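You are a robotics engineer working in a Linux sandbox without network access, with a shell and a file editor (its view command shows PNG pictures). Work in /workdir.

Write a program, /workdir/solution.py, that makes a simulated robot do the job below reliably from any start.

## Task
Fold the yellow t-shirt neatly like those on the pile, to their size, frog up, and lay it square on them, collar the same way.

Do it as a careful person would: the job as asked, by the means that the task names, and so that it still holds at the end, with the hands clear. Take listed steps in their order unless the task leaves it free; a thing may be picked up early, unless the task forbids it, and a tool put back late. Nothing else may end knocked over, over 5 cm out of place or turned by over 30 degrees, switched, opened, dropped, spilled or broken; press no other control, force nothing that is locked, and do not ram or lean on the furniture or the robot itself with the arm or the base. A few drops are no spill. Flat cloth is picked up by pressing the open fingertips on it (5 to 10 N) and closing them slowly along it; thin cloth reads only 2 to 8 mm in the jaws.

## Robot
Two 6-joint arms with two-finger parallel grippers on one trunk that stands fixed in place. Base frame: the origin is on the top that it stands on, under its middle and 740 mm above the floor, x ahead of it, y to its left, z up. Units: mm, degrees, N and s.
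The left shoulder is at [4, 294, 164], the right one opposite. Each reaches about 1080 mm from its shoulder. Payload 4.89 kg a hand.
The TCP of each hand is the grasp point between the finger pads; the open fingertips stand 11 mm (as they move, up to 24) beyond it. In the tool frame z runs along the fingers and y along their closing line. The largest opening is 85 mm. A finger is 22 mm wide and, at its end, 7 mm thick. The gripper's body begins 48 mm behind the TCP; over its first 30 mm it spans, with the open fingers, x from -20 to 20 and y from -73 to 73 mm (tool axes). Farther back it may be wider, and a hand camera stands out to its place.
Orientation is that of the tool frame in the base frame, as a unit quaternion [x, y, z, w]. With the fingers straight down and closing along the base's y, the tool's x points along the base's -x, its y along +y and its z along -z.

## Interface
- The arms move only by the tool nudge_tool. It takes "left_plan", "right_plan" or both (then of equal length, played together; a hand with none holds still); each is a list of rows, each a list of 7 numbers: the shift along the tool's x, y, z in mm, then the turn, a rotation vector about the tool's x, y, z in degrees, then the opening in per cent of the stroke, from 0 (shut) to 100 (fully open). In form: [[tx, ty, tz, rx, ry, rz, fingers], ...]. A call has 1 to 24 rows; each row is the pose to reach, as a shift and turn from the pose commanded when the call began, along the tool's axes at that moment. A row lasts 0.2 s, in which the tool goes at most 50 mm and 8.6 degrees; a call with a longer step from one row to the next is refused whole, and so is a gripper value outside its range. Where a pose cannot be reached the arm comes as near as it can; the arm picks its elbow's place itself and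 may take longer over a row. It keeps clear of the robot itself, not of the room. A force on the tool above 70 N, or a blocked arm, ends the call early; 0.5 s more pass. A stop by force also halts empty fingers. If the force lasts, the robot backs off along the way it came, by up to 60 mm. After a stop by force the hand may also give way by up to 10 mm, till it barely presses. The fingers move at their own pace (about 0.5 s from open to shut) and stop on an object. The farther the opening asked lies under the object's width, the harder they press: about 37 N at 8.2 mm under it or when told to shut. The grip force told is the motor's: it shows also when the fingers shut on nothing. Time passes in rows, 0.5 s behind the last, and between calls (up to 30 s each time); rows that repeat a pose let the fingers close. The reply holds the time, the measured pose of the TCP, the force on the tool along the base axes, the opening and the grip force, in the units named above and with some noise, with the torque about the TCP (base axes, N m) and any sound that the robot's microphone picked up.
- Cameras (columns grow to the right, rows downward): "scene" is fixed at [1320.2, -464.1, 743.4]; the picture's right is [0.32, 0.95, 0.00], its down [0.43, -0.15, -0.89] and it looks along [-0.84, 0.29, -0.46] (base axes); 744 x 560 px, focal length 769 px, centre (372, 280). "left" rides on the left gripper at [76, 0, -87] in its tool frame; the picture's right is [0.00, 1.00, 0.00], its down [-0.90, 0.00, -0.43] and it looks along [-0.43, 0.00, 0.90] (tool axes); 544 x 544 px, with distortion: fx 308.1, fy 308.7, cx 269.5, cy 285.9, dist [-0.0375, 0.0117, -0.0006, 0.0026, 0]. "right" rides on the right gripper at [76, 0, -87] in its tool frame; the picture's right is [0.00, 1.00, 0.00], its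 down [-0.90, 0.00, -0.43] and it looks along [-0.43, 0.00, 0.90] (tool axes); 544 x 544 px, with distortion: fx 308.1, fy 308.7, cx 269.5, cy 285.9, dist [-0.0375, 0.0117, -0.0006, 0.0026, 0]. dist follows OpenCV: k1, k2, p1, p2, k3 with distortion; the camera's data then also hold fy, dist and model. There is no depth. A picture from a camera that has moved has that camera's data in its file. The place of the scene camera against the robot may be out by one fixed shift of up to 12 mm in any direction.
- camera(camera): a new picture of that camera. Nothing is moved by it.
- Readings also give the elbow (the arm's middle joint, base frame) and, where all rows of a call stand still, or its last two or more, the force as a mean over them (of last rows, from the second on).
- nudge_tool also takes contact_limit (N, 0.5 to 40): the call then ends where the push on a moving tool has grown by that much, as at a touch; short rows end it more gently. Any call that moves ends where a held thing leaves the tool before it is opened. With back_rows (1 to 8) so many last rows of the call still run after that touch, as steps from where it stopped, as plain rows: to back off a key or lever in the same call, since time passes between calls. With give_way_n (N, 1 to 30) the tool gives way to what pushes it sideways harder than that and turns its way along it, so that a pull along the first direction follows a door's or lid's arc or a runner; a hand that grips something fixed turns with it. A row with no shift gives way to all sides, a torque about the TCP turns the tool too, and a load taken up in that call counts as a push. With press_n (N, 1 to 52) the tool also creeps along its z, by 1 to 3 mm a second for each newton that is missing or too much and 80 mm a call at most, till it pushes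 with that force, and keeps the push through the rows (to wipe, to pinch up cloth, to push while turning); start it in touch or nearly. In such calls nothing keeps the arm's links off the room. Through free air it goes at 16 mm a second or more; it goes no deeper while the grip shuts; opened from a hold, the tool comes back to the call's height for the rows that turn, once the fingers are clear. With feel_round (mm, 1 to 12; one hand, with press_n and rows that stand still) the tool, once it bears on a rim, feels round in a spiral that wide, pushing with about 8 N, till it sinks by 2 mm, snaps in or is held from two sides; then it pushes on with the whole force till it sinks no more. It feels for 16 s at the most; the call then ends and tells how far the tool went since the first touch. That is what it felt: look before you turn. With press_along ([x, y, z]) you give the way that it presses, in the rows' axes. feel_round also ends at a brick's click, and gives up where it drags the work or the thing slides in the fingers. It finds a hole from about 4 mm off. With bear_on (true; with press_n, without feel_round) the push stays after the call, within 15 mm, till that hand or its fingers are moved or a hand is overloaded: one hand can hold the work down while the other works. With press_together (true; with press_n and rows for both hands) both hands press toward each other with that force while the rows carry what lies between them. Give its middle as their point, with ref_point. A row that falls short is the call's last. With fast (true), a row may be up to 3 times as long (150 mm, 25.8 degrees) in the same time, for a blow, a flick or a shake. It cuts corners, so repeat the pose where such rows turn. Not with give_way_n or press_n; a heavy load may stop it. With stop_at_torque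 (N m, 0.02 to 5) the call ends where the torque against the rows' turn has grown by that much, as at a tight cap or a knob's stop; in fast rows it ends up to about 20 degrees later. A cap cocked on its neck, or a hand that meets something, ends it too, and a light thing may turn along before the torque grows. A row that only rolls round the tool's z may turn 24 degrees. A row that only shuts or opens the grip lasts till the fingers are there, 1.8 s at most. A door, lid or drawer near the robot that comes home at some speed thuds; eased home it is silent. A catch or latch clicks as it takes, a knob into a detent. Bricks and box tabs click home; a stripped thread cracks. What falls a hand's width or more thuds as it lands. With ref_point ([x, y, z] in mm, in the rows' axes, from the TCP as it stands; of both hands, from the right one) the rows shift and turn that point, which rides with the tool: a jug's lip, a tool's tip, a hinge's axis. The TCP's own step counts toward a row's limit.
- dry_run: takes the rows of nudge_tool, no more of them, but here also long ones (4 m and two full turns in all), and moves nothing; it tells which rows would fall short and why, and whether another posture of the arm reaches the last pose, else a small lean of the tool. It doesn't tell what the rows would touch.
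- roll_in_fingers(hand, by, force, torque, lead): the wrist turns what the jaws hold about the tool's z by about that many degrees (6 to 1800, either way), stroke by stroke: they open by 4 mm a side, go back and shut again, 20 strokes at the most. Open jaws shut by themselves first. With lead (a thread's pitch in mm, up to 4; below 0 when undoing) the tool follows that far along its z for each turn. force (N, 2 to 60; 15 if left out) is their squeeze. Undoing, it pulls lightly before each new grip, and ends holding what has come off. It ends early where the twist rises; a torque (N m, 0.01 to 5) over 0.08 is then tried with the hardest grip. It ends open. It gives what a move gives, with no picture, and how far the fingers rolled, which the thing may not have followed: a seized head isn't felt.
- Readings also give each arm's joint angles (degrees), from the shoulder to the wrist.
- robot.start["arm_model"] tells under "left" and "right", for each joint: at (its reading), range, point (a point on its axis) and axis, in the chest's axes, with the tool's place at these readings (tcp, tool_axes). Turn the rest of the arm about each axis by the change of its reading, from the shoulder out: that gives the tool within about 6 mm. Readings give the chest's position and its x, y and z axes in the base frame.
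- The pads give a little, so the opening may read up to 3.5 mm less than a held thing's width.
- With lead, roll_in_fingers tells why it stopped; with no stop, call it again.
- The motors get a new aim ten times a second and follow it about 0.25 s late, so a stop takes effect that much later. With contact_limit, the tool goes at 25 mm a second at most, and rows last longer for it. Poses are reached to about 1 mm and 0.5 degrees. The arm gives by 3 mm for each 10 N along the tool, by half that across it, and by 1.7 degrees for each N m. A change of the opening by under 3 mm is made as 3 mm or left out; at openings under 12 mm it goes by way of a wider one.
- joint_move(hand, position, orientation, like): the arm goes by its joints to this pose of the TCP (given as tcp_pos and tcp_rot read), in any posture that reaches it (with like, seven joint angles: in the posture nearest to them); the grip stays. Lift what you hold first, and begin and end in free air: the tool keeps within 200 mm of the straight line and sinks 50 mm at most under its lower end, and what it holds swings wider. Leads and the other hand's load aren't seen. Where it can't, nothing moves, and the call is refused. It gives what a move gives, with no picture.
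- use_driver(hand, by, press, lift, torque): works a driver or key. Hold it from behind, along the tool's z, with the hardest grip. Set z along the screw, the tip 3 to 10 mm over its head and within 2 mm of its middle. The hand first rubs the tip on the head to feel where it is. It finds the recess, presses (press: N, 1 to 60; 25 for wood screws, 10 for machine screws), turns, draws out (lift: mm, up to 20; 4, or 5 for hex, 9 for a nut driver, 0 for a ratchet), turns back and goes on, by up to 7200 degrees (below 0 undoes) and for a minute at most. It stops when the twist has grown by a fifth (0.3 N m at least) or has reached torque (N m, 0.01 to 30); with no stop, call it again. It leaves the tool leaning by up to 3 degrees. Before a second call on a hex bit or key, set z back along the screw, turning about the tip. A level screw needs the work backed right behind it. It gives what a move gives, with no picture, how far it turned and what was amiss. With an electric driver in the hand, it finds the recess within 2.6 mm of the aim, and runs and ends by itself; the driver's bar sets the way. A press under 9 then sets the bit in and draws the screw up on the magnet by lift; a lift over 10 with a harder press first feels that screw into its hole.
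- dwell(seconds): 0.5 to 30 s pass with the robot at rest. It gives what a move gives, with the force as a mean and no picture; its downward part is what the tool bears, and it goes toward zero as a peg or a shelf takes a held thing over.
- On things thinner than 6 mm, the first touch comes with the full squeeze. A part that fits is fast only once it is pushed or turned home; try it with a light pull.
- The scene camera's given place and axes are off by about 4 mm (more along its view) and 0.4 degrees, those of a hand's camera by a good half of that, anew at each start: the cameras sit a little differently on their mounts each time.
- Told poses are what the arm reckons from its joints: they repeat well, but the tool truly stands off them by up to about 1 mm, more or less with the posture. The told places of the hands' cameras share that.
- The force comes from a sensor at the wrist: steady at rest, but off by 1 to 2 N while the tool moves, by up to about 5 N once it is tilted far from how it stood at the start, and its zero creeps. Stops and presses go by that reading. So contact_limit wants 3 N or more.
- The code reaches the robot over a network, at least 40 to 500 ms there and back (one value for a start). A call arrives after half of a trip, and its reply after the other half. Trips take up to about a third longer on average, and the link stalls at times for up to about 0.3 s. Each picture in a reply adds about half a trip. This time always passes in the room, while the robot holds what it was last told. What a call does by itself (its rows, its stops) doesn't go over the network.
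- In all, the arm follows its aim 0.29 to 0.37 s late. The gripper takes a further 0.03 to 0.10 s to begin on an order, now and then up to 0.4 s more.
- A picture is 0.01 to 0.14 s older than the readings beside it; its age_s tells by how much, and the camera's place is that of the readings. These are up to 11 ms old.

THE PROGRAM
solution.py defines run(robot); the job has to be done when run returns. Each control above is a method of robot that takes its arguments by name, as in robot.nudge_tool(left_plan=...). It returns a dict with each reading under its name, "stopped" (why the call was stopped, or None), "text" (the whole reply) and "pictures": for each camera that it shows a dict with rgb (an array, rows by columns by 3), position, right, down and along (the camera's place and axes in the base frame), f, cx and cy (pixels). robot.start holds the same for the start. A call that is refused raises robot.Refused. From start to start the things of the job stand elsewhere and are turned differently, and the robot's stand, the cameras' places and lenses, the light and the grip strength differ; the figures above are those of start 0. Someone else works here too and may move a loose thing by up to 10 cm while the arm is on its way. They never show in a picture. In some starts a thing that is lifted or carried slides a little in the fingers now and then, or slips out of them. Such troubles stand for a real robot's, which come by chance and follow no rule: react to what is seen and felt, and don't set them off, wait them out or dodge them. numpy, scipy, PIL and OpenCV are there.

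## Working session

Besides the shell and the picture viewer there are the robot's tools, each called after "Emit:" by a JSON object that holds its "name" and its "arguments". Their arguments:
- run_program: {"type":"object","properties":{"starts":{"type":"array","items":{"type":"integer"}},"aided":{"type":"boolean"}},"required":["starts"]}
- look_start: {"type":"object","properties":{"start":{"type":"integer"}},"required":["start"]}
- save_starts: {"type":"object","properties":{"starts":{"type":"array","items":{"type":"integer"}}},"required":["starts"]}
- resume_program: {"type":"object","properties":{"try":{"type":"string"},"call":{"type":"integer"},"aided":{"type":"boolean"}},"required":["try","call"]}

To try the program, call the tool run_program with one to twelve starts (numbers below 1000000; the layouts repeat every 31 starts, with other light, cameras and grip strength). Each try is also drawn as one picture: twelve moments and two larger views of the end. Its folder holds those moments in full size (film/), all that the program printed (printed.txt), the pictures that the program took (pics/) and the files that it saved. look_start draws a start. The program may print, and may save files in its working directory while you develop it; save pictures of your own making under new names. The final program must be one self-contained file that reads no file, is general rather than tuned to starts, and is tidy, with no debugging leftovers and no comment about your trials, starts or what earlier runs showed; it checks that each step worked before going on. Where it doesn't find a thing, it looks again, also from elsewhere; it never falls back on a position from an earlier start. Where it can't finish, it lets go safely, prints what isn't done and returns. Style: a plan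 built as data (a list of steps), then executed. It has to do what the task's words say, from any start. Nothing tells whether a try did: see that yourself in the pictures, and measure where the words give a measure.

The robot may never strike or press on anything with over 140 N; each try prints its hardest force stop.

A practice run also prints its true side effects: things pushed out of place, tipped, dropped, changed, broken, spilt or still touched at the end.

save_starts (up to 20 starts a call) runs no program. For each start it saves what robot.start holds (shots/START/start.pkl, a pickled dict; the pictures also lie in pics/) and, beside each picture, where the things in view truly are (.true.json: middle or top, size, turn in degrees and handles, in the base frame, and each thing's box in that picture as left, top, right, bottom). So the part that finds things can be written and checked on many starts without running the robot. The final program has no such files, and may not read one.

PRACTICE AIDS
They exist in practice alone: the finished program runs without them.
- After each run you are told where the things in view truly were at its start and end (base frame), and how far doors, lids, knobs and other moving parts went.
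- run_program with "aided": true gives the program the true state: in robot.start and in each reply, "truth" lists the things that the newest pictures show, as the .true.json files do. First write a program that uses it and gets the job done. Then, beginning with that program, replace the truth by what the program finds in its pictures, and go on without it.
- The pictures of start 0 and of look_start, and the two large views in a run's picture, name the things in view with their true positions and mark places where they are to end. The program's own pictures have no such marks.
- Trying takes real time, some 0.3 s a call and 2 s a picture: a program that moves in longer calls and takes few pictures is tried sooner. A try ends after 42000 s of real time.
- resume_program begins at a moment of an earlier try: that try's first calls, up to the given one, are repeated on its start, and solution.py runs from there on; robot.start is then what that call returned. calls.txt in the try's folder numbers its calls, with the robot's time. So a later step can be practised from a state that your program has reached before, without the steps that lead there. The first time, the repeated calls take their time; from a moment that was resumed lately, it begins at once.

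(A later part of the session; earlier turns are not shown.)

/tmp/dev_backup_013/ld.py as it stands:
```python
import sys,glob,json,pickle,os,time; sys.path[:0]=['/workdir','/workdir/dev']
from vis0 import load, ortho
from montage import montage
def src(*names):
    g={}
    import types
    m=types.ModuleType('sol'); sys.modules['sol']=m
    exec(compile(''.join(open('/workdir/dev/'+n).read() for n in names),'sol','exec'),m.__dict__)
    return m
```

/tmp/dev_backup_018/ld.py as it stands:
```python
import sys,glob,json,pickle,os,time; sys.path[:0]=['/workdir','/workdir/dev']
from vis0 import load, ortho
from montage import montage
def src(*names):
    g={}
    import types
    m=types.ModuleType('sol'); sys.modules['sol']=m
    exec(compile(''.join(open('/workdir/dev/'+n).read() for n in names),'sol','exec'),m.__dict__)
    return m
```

View /workdir/view/a.png

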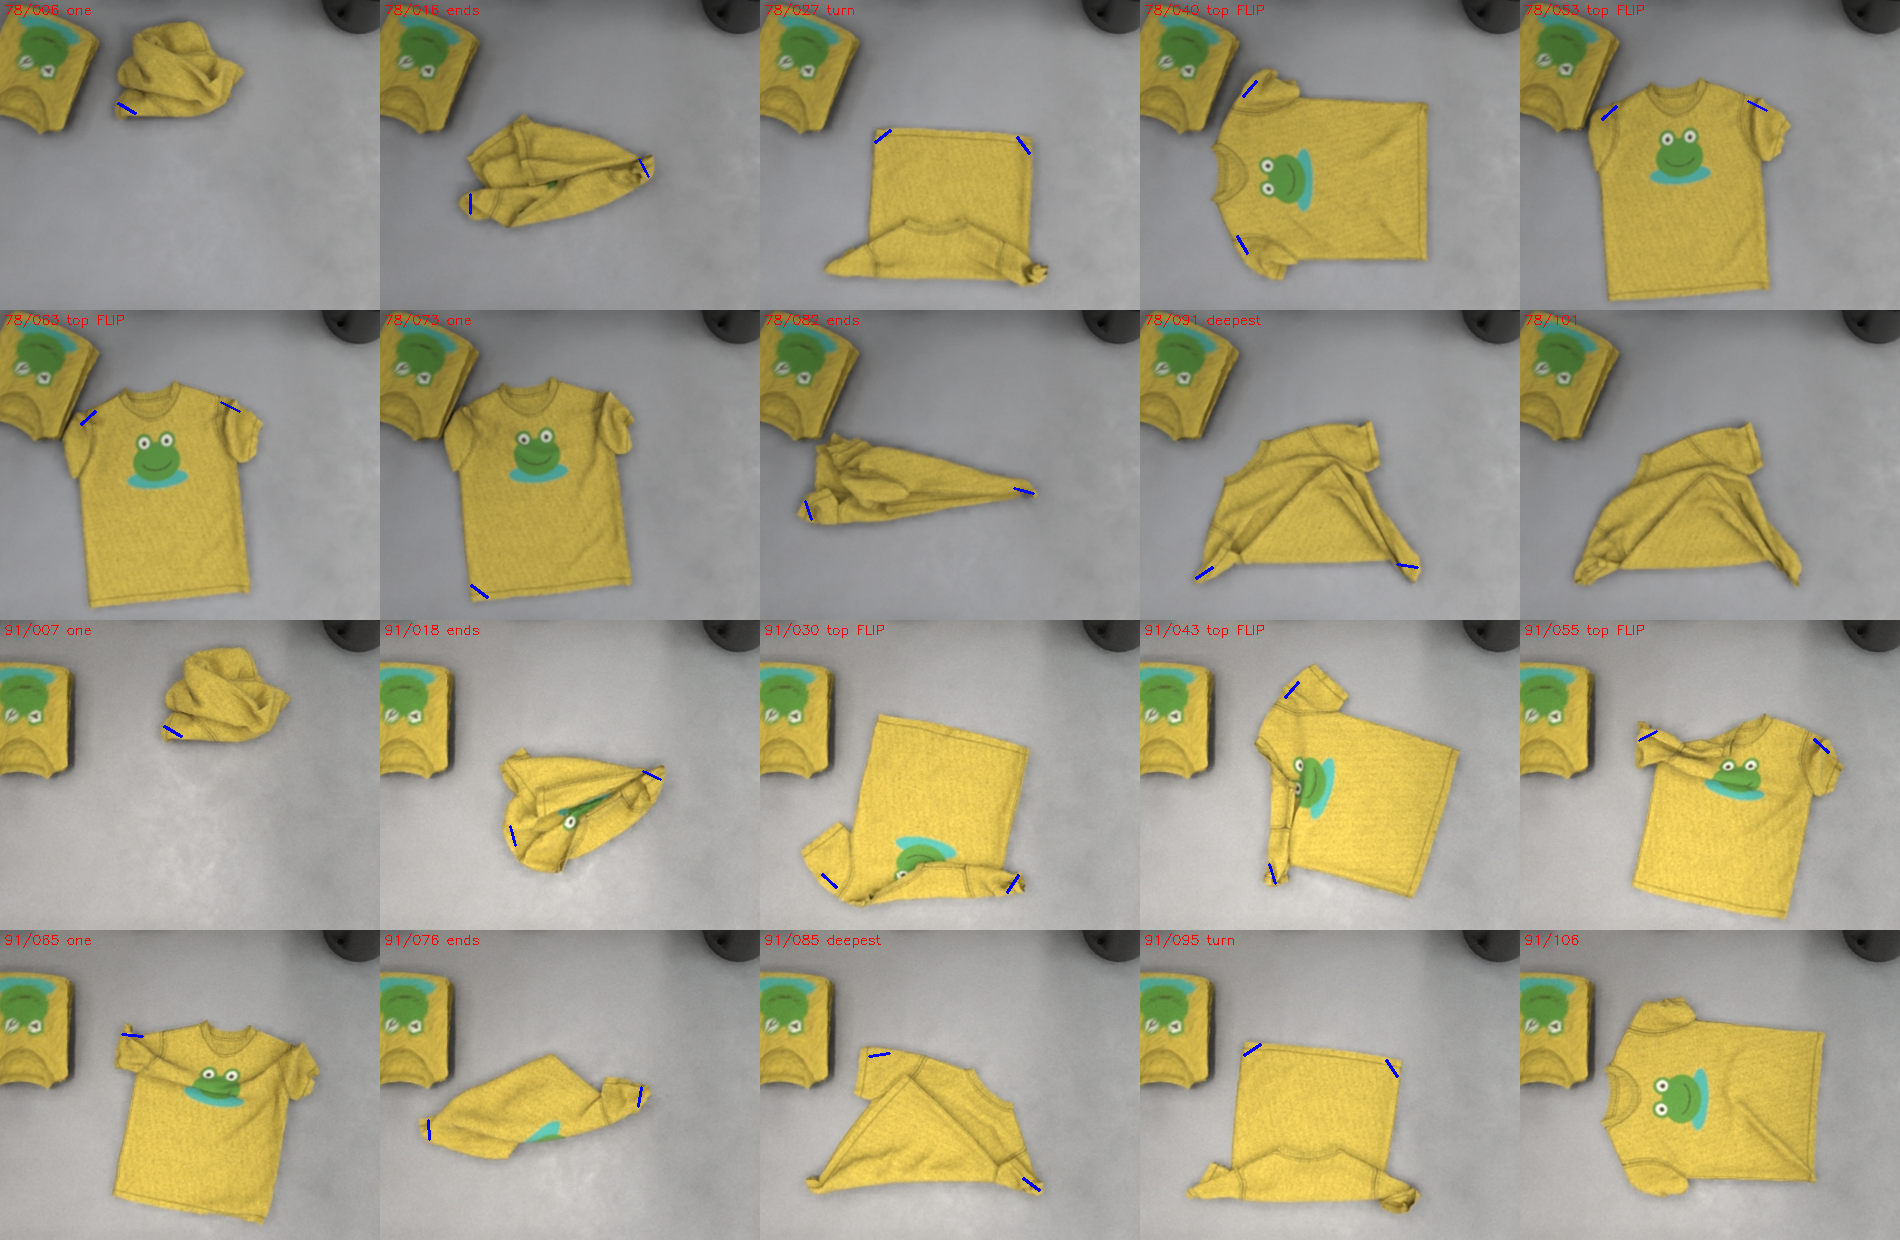

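```bash
cd /workdir; python3 dev/seq.py 5 runs/018_start64 runs/018_start88
```

```text
(no output)
```

View /workdir/view/a.png

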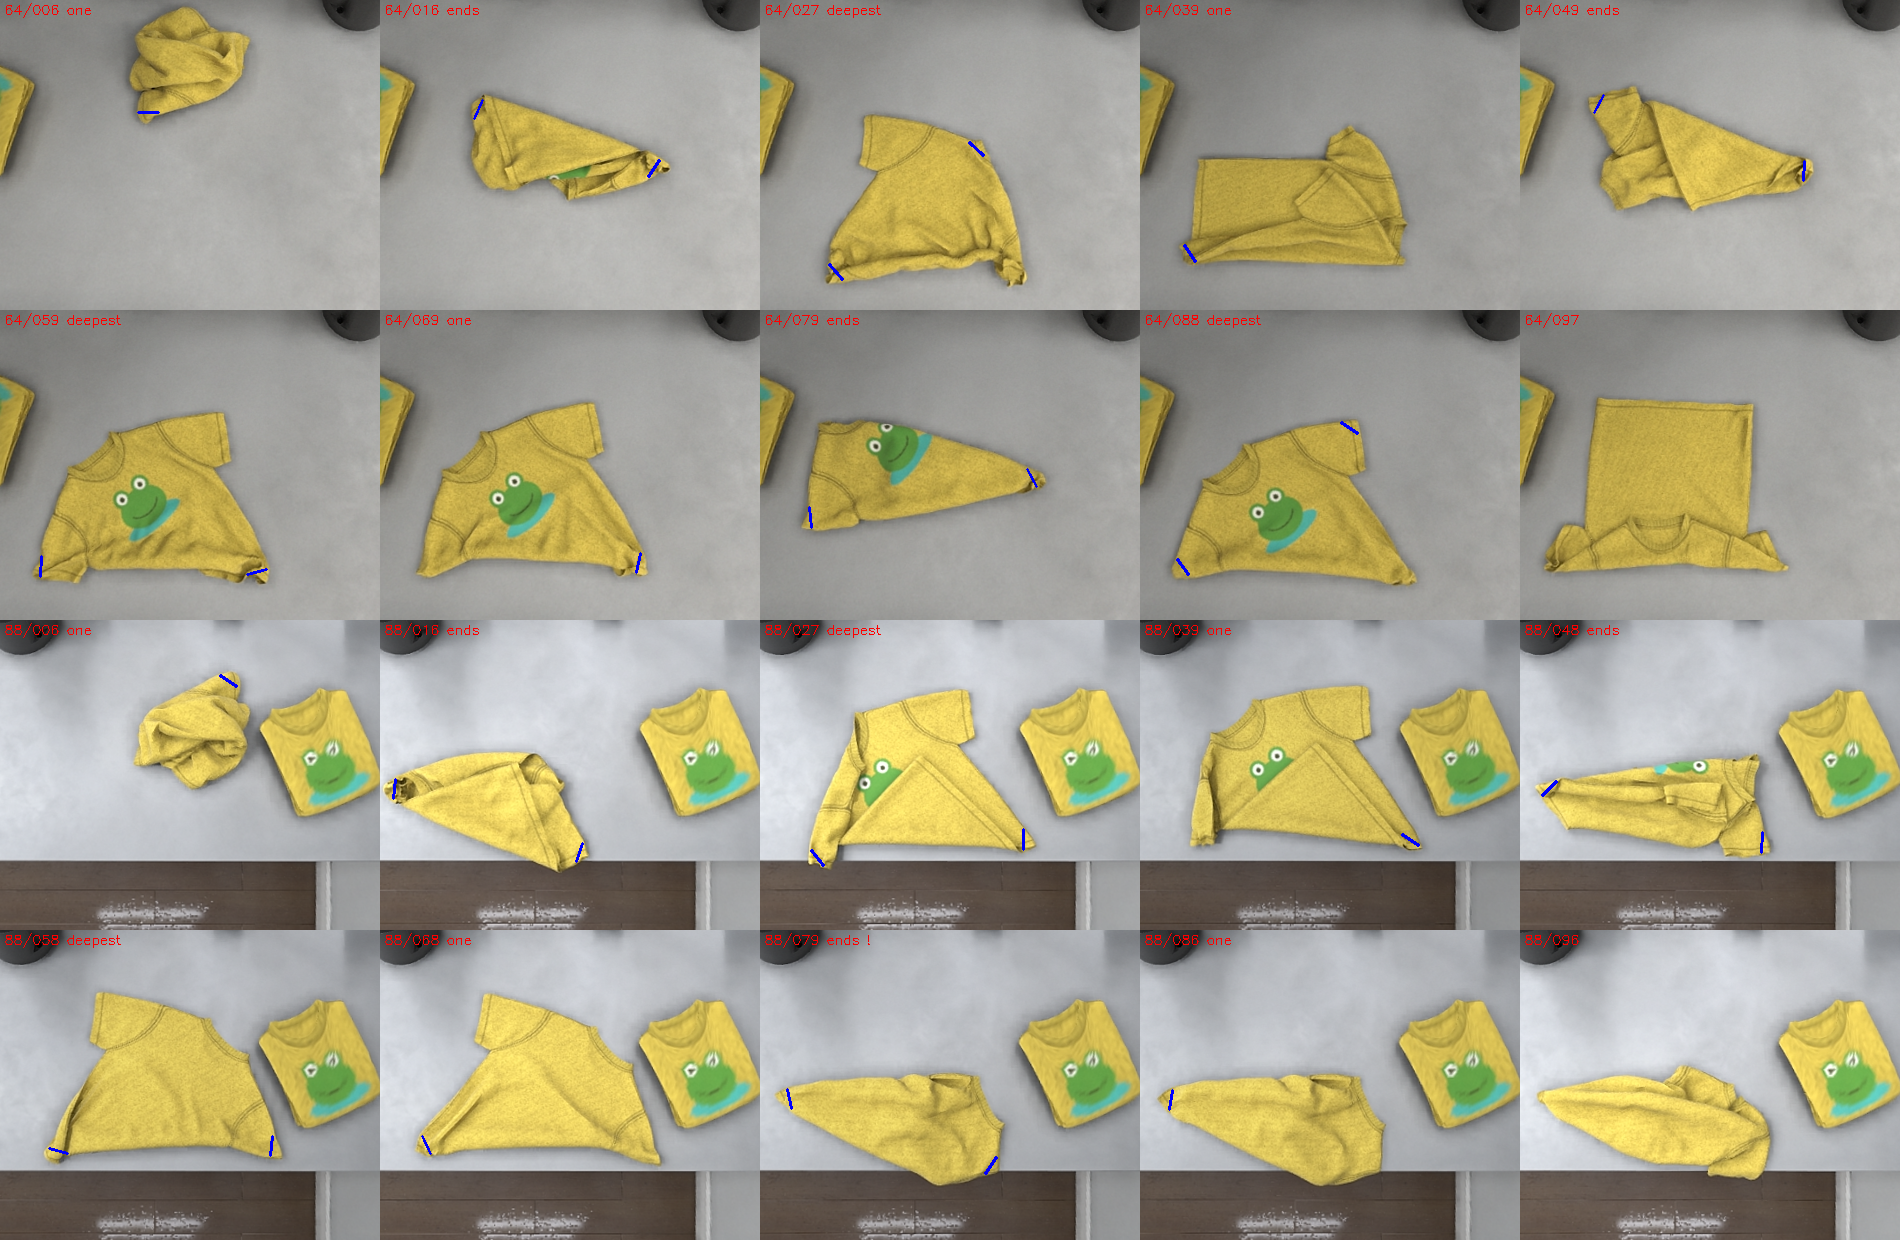

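```bash
cd /workdir; python3 dev/seq.py 5 runs/018_start63 runs/018_start71
```

```text
(no output)
```

View /workdir/view/a.png

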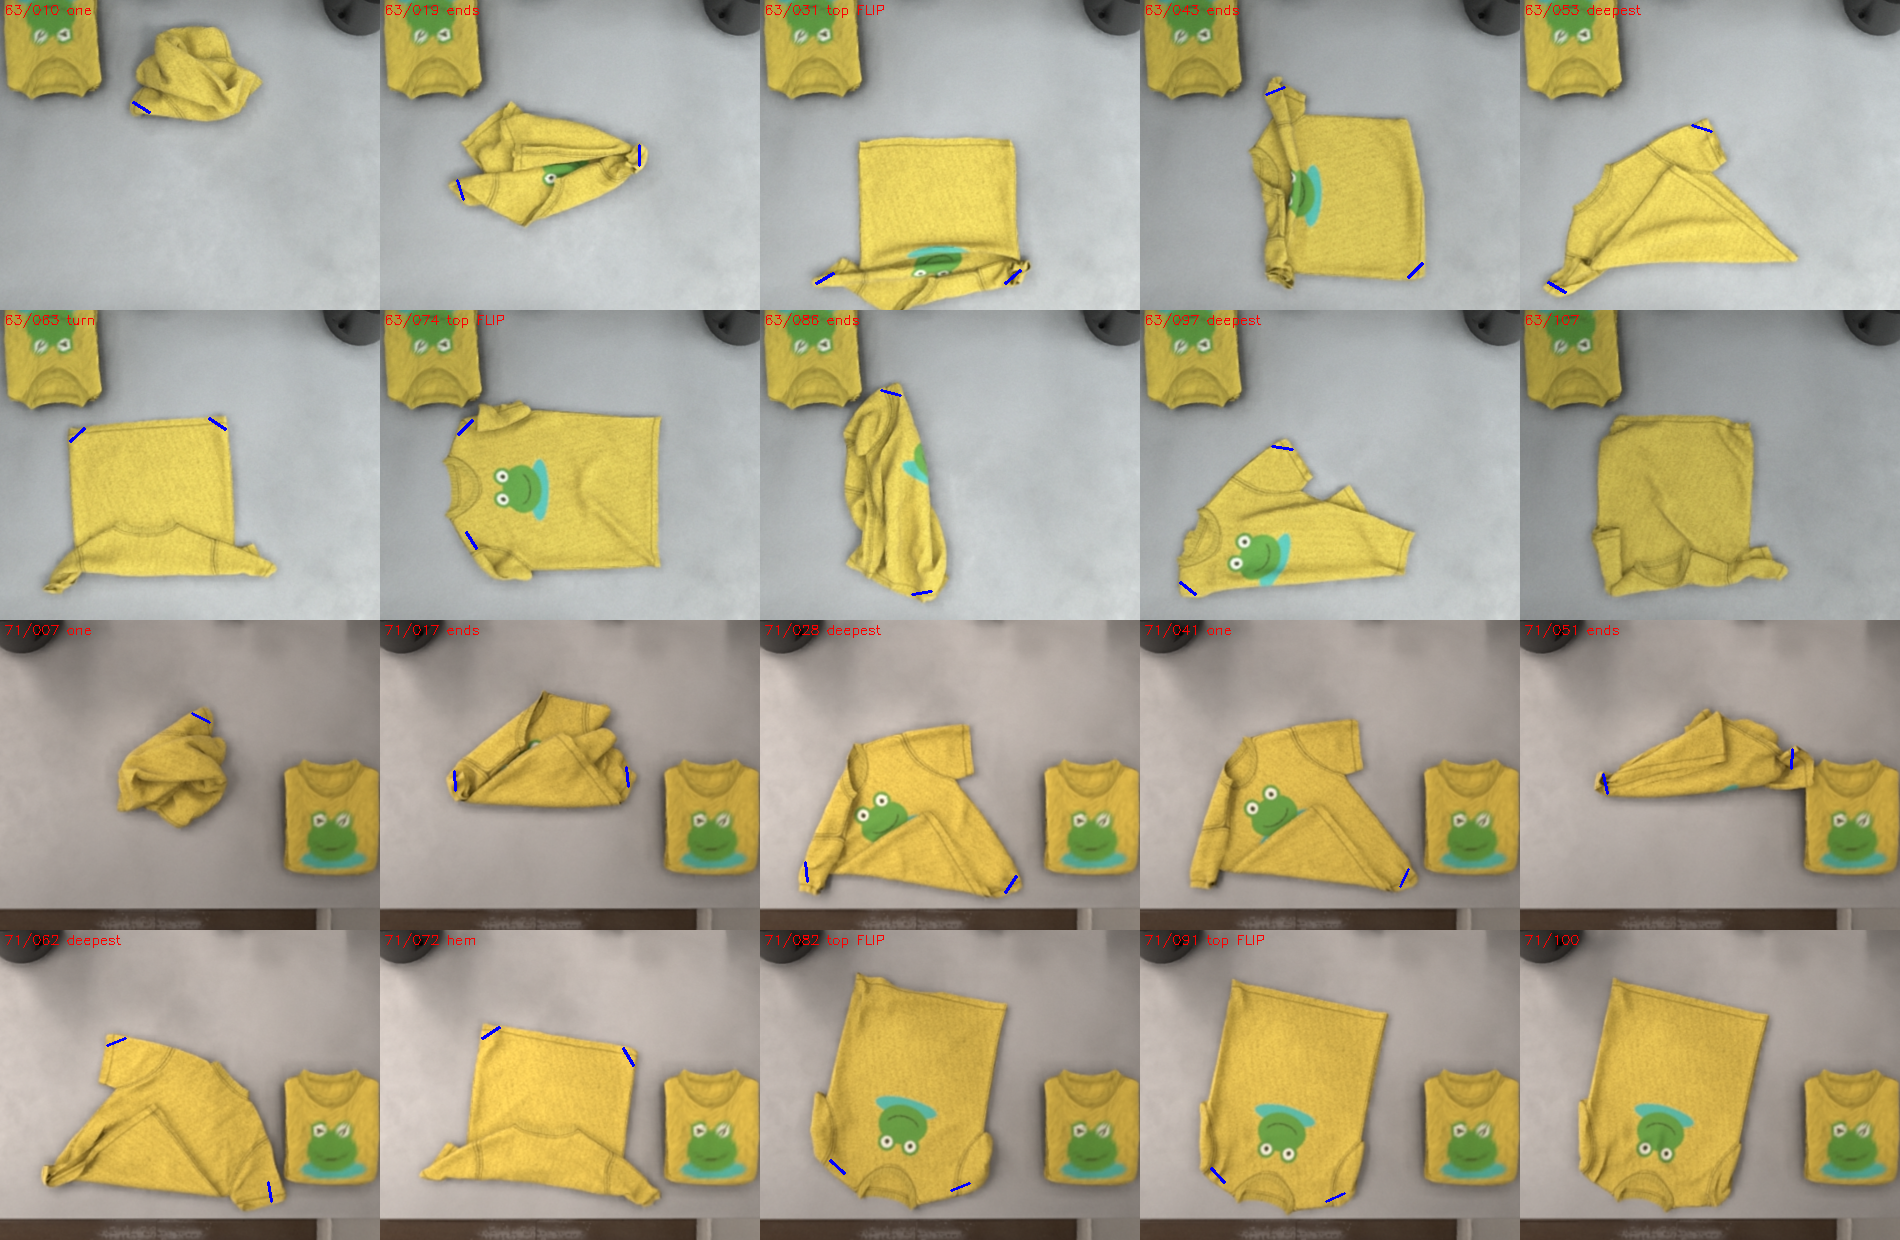

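```bash
cd /workdir; python3 dev/seq.py 5 runs/018_start62 runs/018_start65
```

```text
(no output)
```

View /workdir/view/a.png

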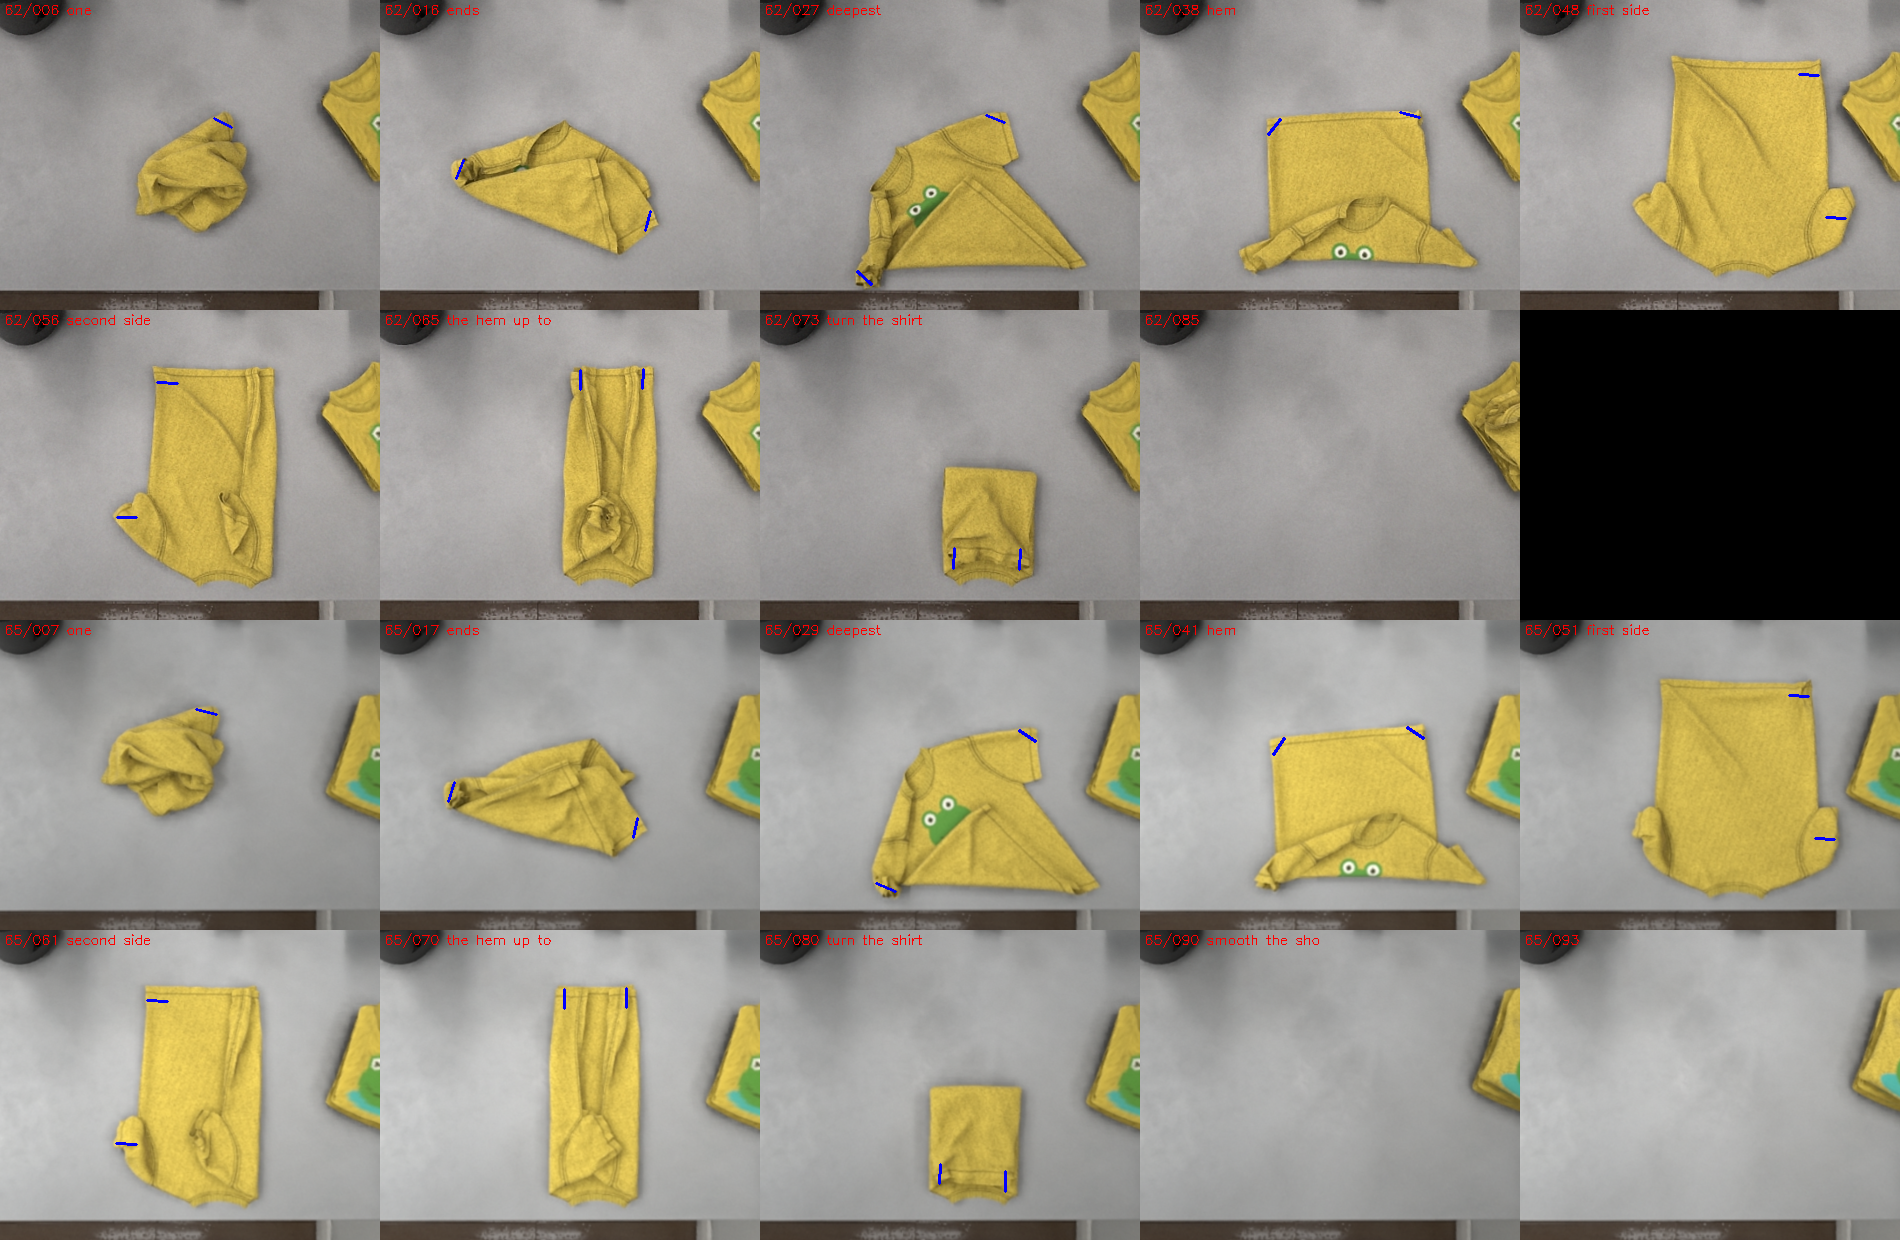

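```bash
cd /workdir; for s in 62 65 69 75 82; do echo "== $s $(grep variant runs/018_start$s/log.txt) $(grep -m1 '^pile' runs/018_start$s/log.txt)"; sed -n '/^STEP turn the shirt/,$p' runs/018_start$s/log.txt | sed -e 's/np.float64//g' | cut -c1-170 | grep -v " pic " | head -34; done; cat dev/onpile.py
```

```text
== 62 layout 19 variant {'sweep': False, 'stroke': 1, 'quick': True, 'opening': 62.0} pile Box(middle=array([303.3, 286.2]), angle=-144.47434976665284, length=214.0, width=182.0) edge 643.0 Space(side={'left': 550.0, 'right': 620.0}, front=2000.0)
STEP turn the shirt over onto the pile
packet -19.976328482721527 211.97704567877852 2.3710664718934638 149.45337416150005 62.0
take 1 room 11 {'left': (array([568.8,  59.8]), -92), 'right': (array([567.2, -72.2]), 88)}
#55 t=151.0 (+6.8) real=30 rows=15  
      left tip [568.8  59.4  10.3] yaw -92 lean [6.2 4.9] F [0.4, 0.2, 0.4] w 61.2 gf 0.0
      right tip [566.9 -71.5  10.9] yaw 88 lean [ 5.9 -5.3] F [0.1, 0.2, 0.6] w 62.8 gf 0.0
#56 t=154.3 (+3.3) real=189 rows=7 {'press_n': 10.0} 
      left tip [568.1  56.6   4.6] yaw -92 lean [6.  5.3] F [-2.9, 0.2, 27.0] w 7.1 gf 37.1
      right tip [566.1 -68.8   6.1] yaw 89 lean [ 6.1 -5.6] F [-4.3, 0.9, 30.7] w 9.7 gf 41.4
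#57 t=159.6 (+5.3) real=391 rows=18  
      left tip [399.1 257.2 231. ] yaw -72 lean [0.2 0.3] F [0.5, -1.5, -0.2] w 6.4 gf 34.0
      right tip [442.6 130.1 233.9] yaw 108 lean [ 0.3 -9. ] F [0.4, 0.9, 0.0] w 8.7 gf 39.5
#58 t=164.1 (+4.5) real=405 rows=18  
      left tip [298.2 363.2 155.4] yaw -55 lean [ -7.6 -36.9] F [1.4, -2.3, 0.8] w 6.4 gf 33.4
      right tip [373.1 256.  154.2] yaw 125 lean [  2.8 -35.3] F [1.3, 1.6, -0.8] w 8.7 gf 38.5
#59 t=168.4 (+4.3) real=355 rows=18  
      left tip [210.  304.  142.2] yaw -55 lean [-17.9 -53.8] F [0.6, -0.1, -0.3] w 30.4 gf 0.0
      right tip [288.2 196.8 132.2] yaw 125 lean [  0.2 -26.7] F [1.6, 0.1, 0.1] w 29.7 gf 0.0
#60 t=171.9 (+3.5) real=10 rows=10  
      left tip [286.1 296.3 268.4] yaw -30 lean [ 11.8 -37.9] F [-0.2, -0.5, 0.0] w 56.4 gf 0.1
      right tip [382.   36.5 326.2] yaw 67 lean [  5.8 -21.5] F [1.3, 0.4, -0.2] w 55.7 gf 0.1
#61 t=174.9 (+3.0) real=11 rows=10  
      left tip [373.  286.3 405.3] yaw -0 lean [12.1 -9.1] F [-0.1, -0.7, 0.0] w 85.1 gf 0.0
      right tip [ 491.2 -150.4  543.1] yaw 0 lean [12.   0.1] F [-0.1, 0.5, -0.1] w 85.1 gf 0.1
wall 1798469387.5063946
== 65 layout 13 variant {'sweep': True, 'stroke': 0, 'quick': True, 'opening': 62.0} pile Box(middle=array([343.4, 299.9]), angle=160.50726212319435, length=214.0, width=182.0) edge 641.0 Space(side={'left': 550.0, 'right': 620.0}, front=2000.0)
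STEP turn the shirt over onto the pile
packet -26.810121780946467 205.11577889148003 -1.5889081684391684 151.92590067242648 62.0
take 1 room 8 {'left': (array([572.7,  31.2]), -92), 'right': (array([ 557.8, -100.4]), 88)}
#58 t=185.3 (+7.8) real=68 rows=15  
      left tip [572.8  31.5   9.8] yaw -92 lean [ 6.  -0.4] F [-0.4, -0.6, 0.8] w 61.0 gf 0.0
      right tip [ 558.2 -100.8   10.7] yaw 88 lean [ 5.8 -5.1] F [1.1, 0.6, -0.3] w 62.5 gf 0.0
#59 t=188.7 (+3.4) real=241 rows=7 {'press_n': 10.0} 
      left tip [572.3  30.5   7.2] yaw -92 lean [6.3 0.2] F [-4.3, 1.3, 27.5] w 8.9 gf 34.6
      right tip [558.4 -98.6   5.2] yaw 88 lean [ 5.9 -5.4] F [-3.7, -2.4, 30.9] w 8.5 gf 34.5
#60 t=193.1 (+4.4) real=386 rows=16  
      left tip [464.4 179.3 235. ] yaw -101 lean [0.3 0.2] F [-0.2, -1.5, 0.5] w 7.8 gf 35.0
      right tip [428.4  52.3 236.6] yaw 79 lean [ 0.1 -8.8] F [1.4, 1.9, -1.1] w 7.8 gf 30.5
#61 t=197.1 (+4.0) real=323 rows=15  
      left tip [399.1 348.7 143.2] yaw -110 lean [-14.4   7.4] F [-0.4, -0.6, 1.1] w 7.8 gf 35.0
      right tip [344.9 230.6 144. ] yaw 70 lean [-14.6  -1.4] F [-0.1, 1.2, -0.1] w 7.0 gf 30.1
#62 t=201.0 (+3.9) real=310 rows=15  
      left tip [306.8 383.1 122.6] yaw -110 lean [-0.  -0.2] F [-0.3, -0.3, 0.3] w 29.6 gf 0.0
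      right tip [252.8 265.  133. ] yaw 70 lean [ 18.  -17.9] F [2.5, 0.2, -1.5] w 30.0 gf 0.0
#63 t=205.1 (+4.1) real=43 rows=15  
      left tip [414.5 300.8 397.8] yaw 0 lean [12.1 -0.2] F [-0.3, -0.7, 0.2] w 85.1 gf 0.0
      right tip [ 490.4 -150.1  542.7] yaw -0 lean [12.  -0.1] F [0.9, 0.4, -0.9] w 85.1 gf 0.0
on pile [21.8  1.8] -0.6565603872681436 28.56666224497235
STEP smooth the shoulders
lags {64.0: (-22.53539528460429), -64.0: (-21.068657401631498)}
#66 t=207.3 (+2.2) real=4 rows=1  
      left tip [414.4 300.9 397.5] yaw 0 lean [12.2 -0.1] F [-0.2, -0.6, 0.0] w 85.1 gf 0.1
      right tip [ 491.5 -150.   542.5] yaw -0 lean [12.2 -0. ] F [0.6, 0.5, -1.2] w 85.1 gf 0.1
on pile [21.8  2.1] -0.27905703024183026 28.56666224497235
wall 1798470954.4488246
== 69 layout 10 variant {'sweep': True, 'stroke': 1, 'quick': True, 'opening': 62.0} pile Box(middle=array([215.8, 212.8]), angle=153.76929505198166, length=214.0, width=182.0) edge 547.0 Space(side={'left': 550.0, 'right': 620.0}, front=2000.0)
STEP turn the shirt over onto the pile
packet -51.30379623954629 202.71366838714846 5.173372995085657 159.01746462669482 66.0
take 1 room 7 {'left': (array([459.6, -18.6]), -95), 'right': (array([ 472.9, -152.3]), 85)}
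#97 t=308.7 (+6.7) real=31 rows=15  
      left tip [460.9 -18.5  10.3] yaw -95 lean [ 6.1 -0.3] F [0.0, 0.5, 0.3] w 66.3 gf 0.5
      right tip [ 471.7 -152.5   11. ] yaw 85 lean [ 5.5 -5.4] F [-0.3, 1.0, 0.4] w 65.9 gf 0.1
#98 t=311.8 (+3.1) real=97 rows=7 {'press_n': 10.0} 
      left tip [460.4 -20.3   5.5] yaw -95 lean [6.4 0.1] F [-5.1, 0.6, 29.2] w 11.7 gf 12.5
      right tip [ 471.1 -150.6    2.7] yaw 85 lean [ 6.  -5.7] F [-5.3, 1.2, 29.8] w 20.7 gf 7.0
#99 t=315.9 (+4.1) real=167 rows=14  
      left tip [333.7  80.5 238.5] yaw -103 lean [0.1 0.1] F [-0.2, 0.3, -0.6] w 6.6 gf 20.8
      right tip [329.2 -50.2 242.1] yaw 78 lean [ 0.3 -8.8] F [0.4, 0.1, -0.7] w 6.2 gf 28.1
#100 t=319.8 (+3.9) real=146 rows=14  
      left tip [271.4 255.4 160.1] yaw -116 lean [-1.6  1.2] F [0.1, -0.5, -0.2] w 6.6 gf 20.7
      right tip [237.9 131.3 164.9] yaw 65 lean [-21.3  -7.9] F [1.6, -0.1, -1.5] w 5.9 gf 27.3
#101 t=323.7 (+3.9) real=156 rows=14  
      left tip [164.9 306.3 134.3] yaw -116 lean [ 27.2 -18.1] F [0.6, 1.0, 0.1] w 29.6 gf 0.0
      right tip [132.  182.2 128.2] yaw 64 lean [  0.1 -18. ] F [0.4, 0.4, -0.9] w 30.0 gf 0.1
#102 t=328.2 (+4.5) real=37 rows=17  
      left tip [341.3 270.9 398.2] yaw 0 lean [12.   0.3] F [0.0, 0.3, -0.4] w 84.6 gf 0.1
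      right tip [ 492.9 -148.7  542.3] yaw -0 lean [12.2 -0. ] F [-0.5, 0.7, -0.2] w 85.0 gf 0.1
on pile [39.2  4.8] 2.4934382188711197 30.657120349451944
STEP smooth the shoulders
lags {64.0: (-36.28519439765073), -64.0: (-41.85383073635947)}
#105 t=330.6 (+2.4) real=5 rows=1  
      left tip [341.9 269.6 398.2] yaw 0 lean [12.   0.2] F [0.3, 0.5, -0.5] w 84.6 gf 0.0
      right tip [ 491.4 -149.4  543.6] yaw -0 lean [12.2 -0. ] F [-0.4, 1.2, -0.4] w 85.0 gf 0.0
on pile [39.   5.4] 3.0662328654152873 30.657120349451944
wall 1798472467.8977625
== 75 layout 28 variant {'sweep': True, 'stroke': 1, 'quick': False, 'opening': 56.0} pile Box(middle=array([428.3, 217.3]), angle=-149.39320416307385, length=214.0, width=182.0) edge 645.0 Space(side={'left': 550.0, 'right': 620.0}, front=2000.0)
STEP turn the shirt over onto the pile
packet -24.66595965598041 212.84432036168317 -0.06902301317434478 156.47903877510092 60.04165499008366
take 1 room 10 {'left': (array([586.6, -42.7]), -95), 'right': (array([ 554.1, -172.5]), 85)}
#50 t=141.2 (+6.2) real=34 rows=15  
      left tip [584.7 -41.3   8.1] yaw -95 lean [ 6.  -0.9] F [0.4, 0.1, -0.6] w 60.0 gf 0.1
      right tip [ 553.5 -173.6    9.6] yaw 85 lean [ 5.8 -5.3] F [-1.0, -0.5, -0.4] w 60.8 gf 0.2
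#51 t=144.8 (+3.6) real=230 rows=4 {'press_n': 10.0} 
      left tip [583.8 -41.    5.8] yaw -94 lean [ 6.1 -0.3] F [-2.0, 0.6, 12.2] w 8.4 gf 34.7
      right tip [ 553.1 -172.1    6.6] yaw 85 lean [ 5.5 -5.6] F [-2.8, 1.7, 10.9] w 8.4 gf 24.4
#52 t=149.2 (+4.4) real=293 rows=17  
      left tip [480.6 126.  241.2] yaw -80 lean [ 0.2 -0.6] F [0.2, -0.2, -0.7] w 7.2 gf 30.8
      right tip [482.7  -1.9 241.6] yaw 100 lean [ 0.2 -8.9] F [0.1, 0.3, -1.7] w 7.9 gf 23.8
#53 t=153.4 (+4.2) real=369 rows=17  
      left tip [456.4 308.5 175.6] yaw -60 lean [-19.7 -12. ] F [1.1, 0.0, -0.9] w 6.8 gf 30.2
      right tip [503.7 187.  176.6] yaw 121 lean [-19.9 -20.8] F [0.7, 0.2, -2.1] w 7.9 gf 22.9
#54 t=157.4 (+4.0) real=358 rows=16  
      left tip [343.8 241.7 136.4] yaw -60 lean [-26.7 -27.5] F [0.5, 0.3, -0.3] w 29.5 gf 0.0
      right tip [389.1 121.2 135.6] yaw 121 lean [-18. -27.] F [0.1, 0.2, -1.5] w 30.0 gf 0.1
#55 t=161.8 (+4.4) real=18 rows=18  
      left tip [492.2 267.9 397.8] yaw -0 lean [12.2 -0.6] F [0.7, 0.5, -1.2] w 85.2 gf 0.0
      right tip [ 491.7 -150.5  542.8] yaw -0 lean [12.1 -0. ] F [-1.0, -0.4, 0.8] w 85.2 gf 0.1
on pile [-1.7  3.2] -5.2361102955700005 5.607480128157945
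STEP smooth the shoulders
lags {64.0: (-3.7483794269343207), -64.0: (7.932927693272688)}
take 1 room 37 {'left': (array([351. , 245.7]), -59)}
#58 t=165.5 (+3.7) real=49 rows=11  
      left tip [349.9 247.6  52.8] yaw -60 lean [ 0.3 -0.2] F [0.6, 0.4, 4.5] w 0.0 gf 28.1
      right tip [ 399.2 -418.6  260.5] yaw -0 lean [-0. -0.] F [-0.6, 0.2, -0.2] w 85.2 gf 0.0
#59 t=167.5 (+2.0) real=107 rows=6  
      left tip [329.5 233.8 121. ] yaw -59 lean [ 0.3 -0.2] F [0.3, 0.4, -1.1] w 0.0 gf 27.9
      right tip [ 400.2 -420.3  260.4] yaw -0 lean [-0.   0.1] F [-0.5, 0.1, -0.5] w 85.2 gf 0.1
#60 t=170.1 (+2.6) real=15 rows=9  
      left tip [492.7 269.  397.1] yaw -0 lean [12.  -0.5] F [0.5, 0.4, -0.8] w 85.2 gf 0.1
      right tip [ 491.9 -150.1  542.2] yaw -0 lean [11.8  0.1] F [-1.2, -0.7, 0.0] w 85.2 gf 0.1
== 82 layout 7 variant {'sweep': True, 'stroke': 1, 'quick': False, 'opening': 56.0} pile Box(middle=array([273.4, 249.5]), angle=-163.42961143167497, length=214.0, width=182.0) edge 545.0 Space(side={'left': 550.0, 'right': 620.0}, front=2000.0)
STEP turn the shirt over onto the pile
packet -18.409531001619207 211.56616343929022 -5.951568625142393 149.9756944409094 56.0
take 1 room 6 {'left': (array([491.9,  -8.7]), -96), 'right': (array([ 450.5, -137.2]), 84)}
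#62 t=181.9 (+5.9) real=45 rows=15  
      left tip [491.3  -9.4   9.9] yaw -96 lean [ 6.1 -0.7] F [-1.1, -0.1, -0.5] w 56.3 gf 0.1
      right tip [ 450.4 -136.5   10.8] yaw 84 lean [ 5.4 -5.6] F [0.2, -0.2, 0.5] w 55.7 gf 0.2
#63 t=185.1 (+3.2) real=295 rows=4 {'press_n': 10.0} 
      left tip [491.2 -10.1   6.3] yaw -96 lean [ 6.2 -0.4] F [-3.2, -1.4, 11.6] w 8.1 gf 22.5
      right tip [ 450.5 -135.1    7.1] yaw 84 lean [ 5.6 -6.1] F [0.0, 1.9, 9.4] w 8.4 gf 21.7
#64 t=189.6 (+4.5) real=315 rows=14  
      left tip [373.4  88.2 230.6] yaw -91 lean [0.  0.2] F [-0.4, -1.2, -1.3] w 6.7 gf 17.9
      right tip [344.9 -38.7 232.8] yaw 89 lean [ 0.1 -8.9] F [0.4, -0.4, -0.6] w 8.4 gf 21.2
#65 t=193.1 (+3.5) real=219 rows=14  
      left tip [382.7 345.4 205.2] yaw -75 lean [ 0.2 -0.1] F [-0.4, -0.6, -0.5] w 6.7 gf 17.5
      right tip [389.8 216.9 207.2] yaw 105 lean [-0.1 -9.2] F [0.4, -0.1, -0.2] w 8.1 gf 20.4
#66 t=196.8 (+3.7) real=326 rows=14  
      left tip [248.3 309.7  87.4] yaw -75 lean [-34.  -49.6] F [0.0, -4.8, 1.4] w 6.7 gf 17.5
      right tip [253.9 181.6  85.6] yaw 105 lean [ -6.4 -50. ] F [0.7, 0.6, -2.3] w 8.1 gf 20.1
#67 t=200.9 (+4.1) real=231 rows=13  stopped in row 13 (left hand): the arm was blocked (forearm on something outside); the commanded pose is now the measured one
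      left tip [199.4 286.  121.7] yaw -75 lean [-34.1 -50.7] F [0.4, -1.7, -0.3] w 30.4 gf 0.0
      right tip [207.4 167.9 114.6] yaw 105 lean [  0.6 -50.2] F [1.0, -2.8, -1.6] w 29.9 gf 0.1
setback stopped in row 13 (left hand): the arm was blocked (forearm on something outside); the commanded pose is now the measured one
#68 t=204.3 (+3.4) real=12 rows=9  stopped in row 9 (left hand): the arm was blocked (forearm on something outside); the commanded pose is now the measured one
      left tip [199.2 275.2 159.6] yaw -75 lean [ -3.7 -47.9] F [-0.5, -0.7, -0.6] w 50.5 gf 0.1
      right tip [207.7 168.2 158.5] yaw 105 lean [ 24.4 -38.7] F [1.4, -2.0, 0.3] w 49.9 gf 0.0
#69 t=207.1 (+2.8) real=12 rows=10  
      left tip [256.3 273.3 262.7] yaw -45 lean [ 11.5 -37.7] F [-1.0, -1.1, -0.2] w 62.3 gf 0.0
      right tip [320.6  40.1 324.8] yaw 63 lean [ 21.2 -25.3] F [0.7, -1.0, -0.4] w 62.9 gf 0.2
#70 t=209.9 (+2.8) real=9 rows=10  
      left tip [342.6 269.6 405.3] yaw 0 lean [11.8 -9. ] F [-0.8, 0.2, -0.7] w 83.5 gf 0.1
      right tip [ 490.2 -150.3  542.2] yaw -0 lean [11.9 -0.1] F [-0.4, 0.6, 1.0] w 82.9 gf 0.1
on pile [-41.3 -27.2] -66.59949638427503 13.445480923756747
wall 1798470521.4693978
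# onpile.py cols pic:x:y:angle:z ... : ortho in the pile's true frame with its nominal box
import sys; sys.path.insert(0,'/workdir/dev')
from ld import *
from vis0 import project
import numpy as np, cv2
S=src('core.py','vision.py')
def framed(g,x,y,ang,z,h=150,s=.5):
    c=load(g); b=S.Box(np.array([x,y]),ang,229,189)
    A,B=np.meshgrid(np.arange(h,-h,-s),np.arange(h,-h,-s),indexing='ij')
    uv=project(c,np.dstack([b.point(A,B),np.full_like(A,z)])).astype('f')
    im=cv2.remap(c['rgb'],uv[...,0],uv[...,1],cv2.INTER_CUBIC)[:,:,::-1].copy()
    for m,col in ((0,(255,0,0)),(25,(0,0,255)),(-25,(0,0,255))):
        cv2.rectangle(im,(int((h-94.5-m)/s),int((h-114.5-m)/s)),(int((h+94.5+m)/s),int((h+114.5+m)/s)),col,1)
    return im
if __name__=='__main__':
    ims=[];lab=[]
    for a in sys.argv[2:]:
        g,*r=a.split(':'); ims.append(framed(g,*map(float,r))); lab.append(g[5:].replace('pics/',''))
    montage(ims,'view/a.png',int(sys.argv[1]),min(600,1950//int(sys.argv[1])),lab)
```

```bash
cd /workdir; for s in 62 65 69 75 82; do ls runs/018_start$s/pics/*left.png | tail -7 | xargs -n1 basename | tr '\n' ' '; echo; done; L(){ ls runs/018_start$1/pics/*left.png | tail -$2 | head -1; }; python3 dev/onpile.py 4 $(L 62 1):299:287:215:58 $(L 65 1):310:312:162:58 $(L 69 1):190:225:158:58 $(L 82 1):268:255:196:58 $(L 75 5):428:215:212:58 $(L 75 4):428:215:212:58 $(L 75 3):428:215:212:58 $(L 75 1):428:215:212:58; ls runs/018_start65/film
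```

```text
026_left.png 037_left.png 047_left.png 055_left.png 064_left.png 072_left.png 084_left.png 
040_left.png 050_left.png 060_left.png 069_left.png 079_left.png 089_left.png 092_left.png 
091_left.png 099_left.png 110_left.png 117_left.png 124_left.png 134_left.png 137_left.png 
057_left.png 067_left.png 078_left.png 083_left.png 089_left.png 095_left.png 098_left.png 
029_left.png 041_left.png 053_left.png 062_left.png 074_left.png 082_left.png 096_left.png 
00_0s.png
01_11s.png
02_34s.png
03_47s.png
04_62s.png
05_82s.png
06_96s.png
07_121s.png
08_138s.png
09_156s.png
10_189s.png
11_208s.png
```

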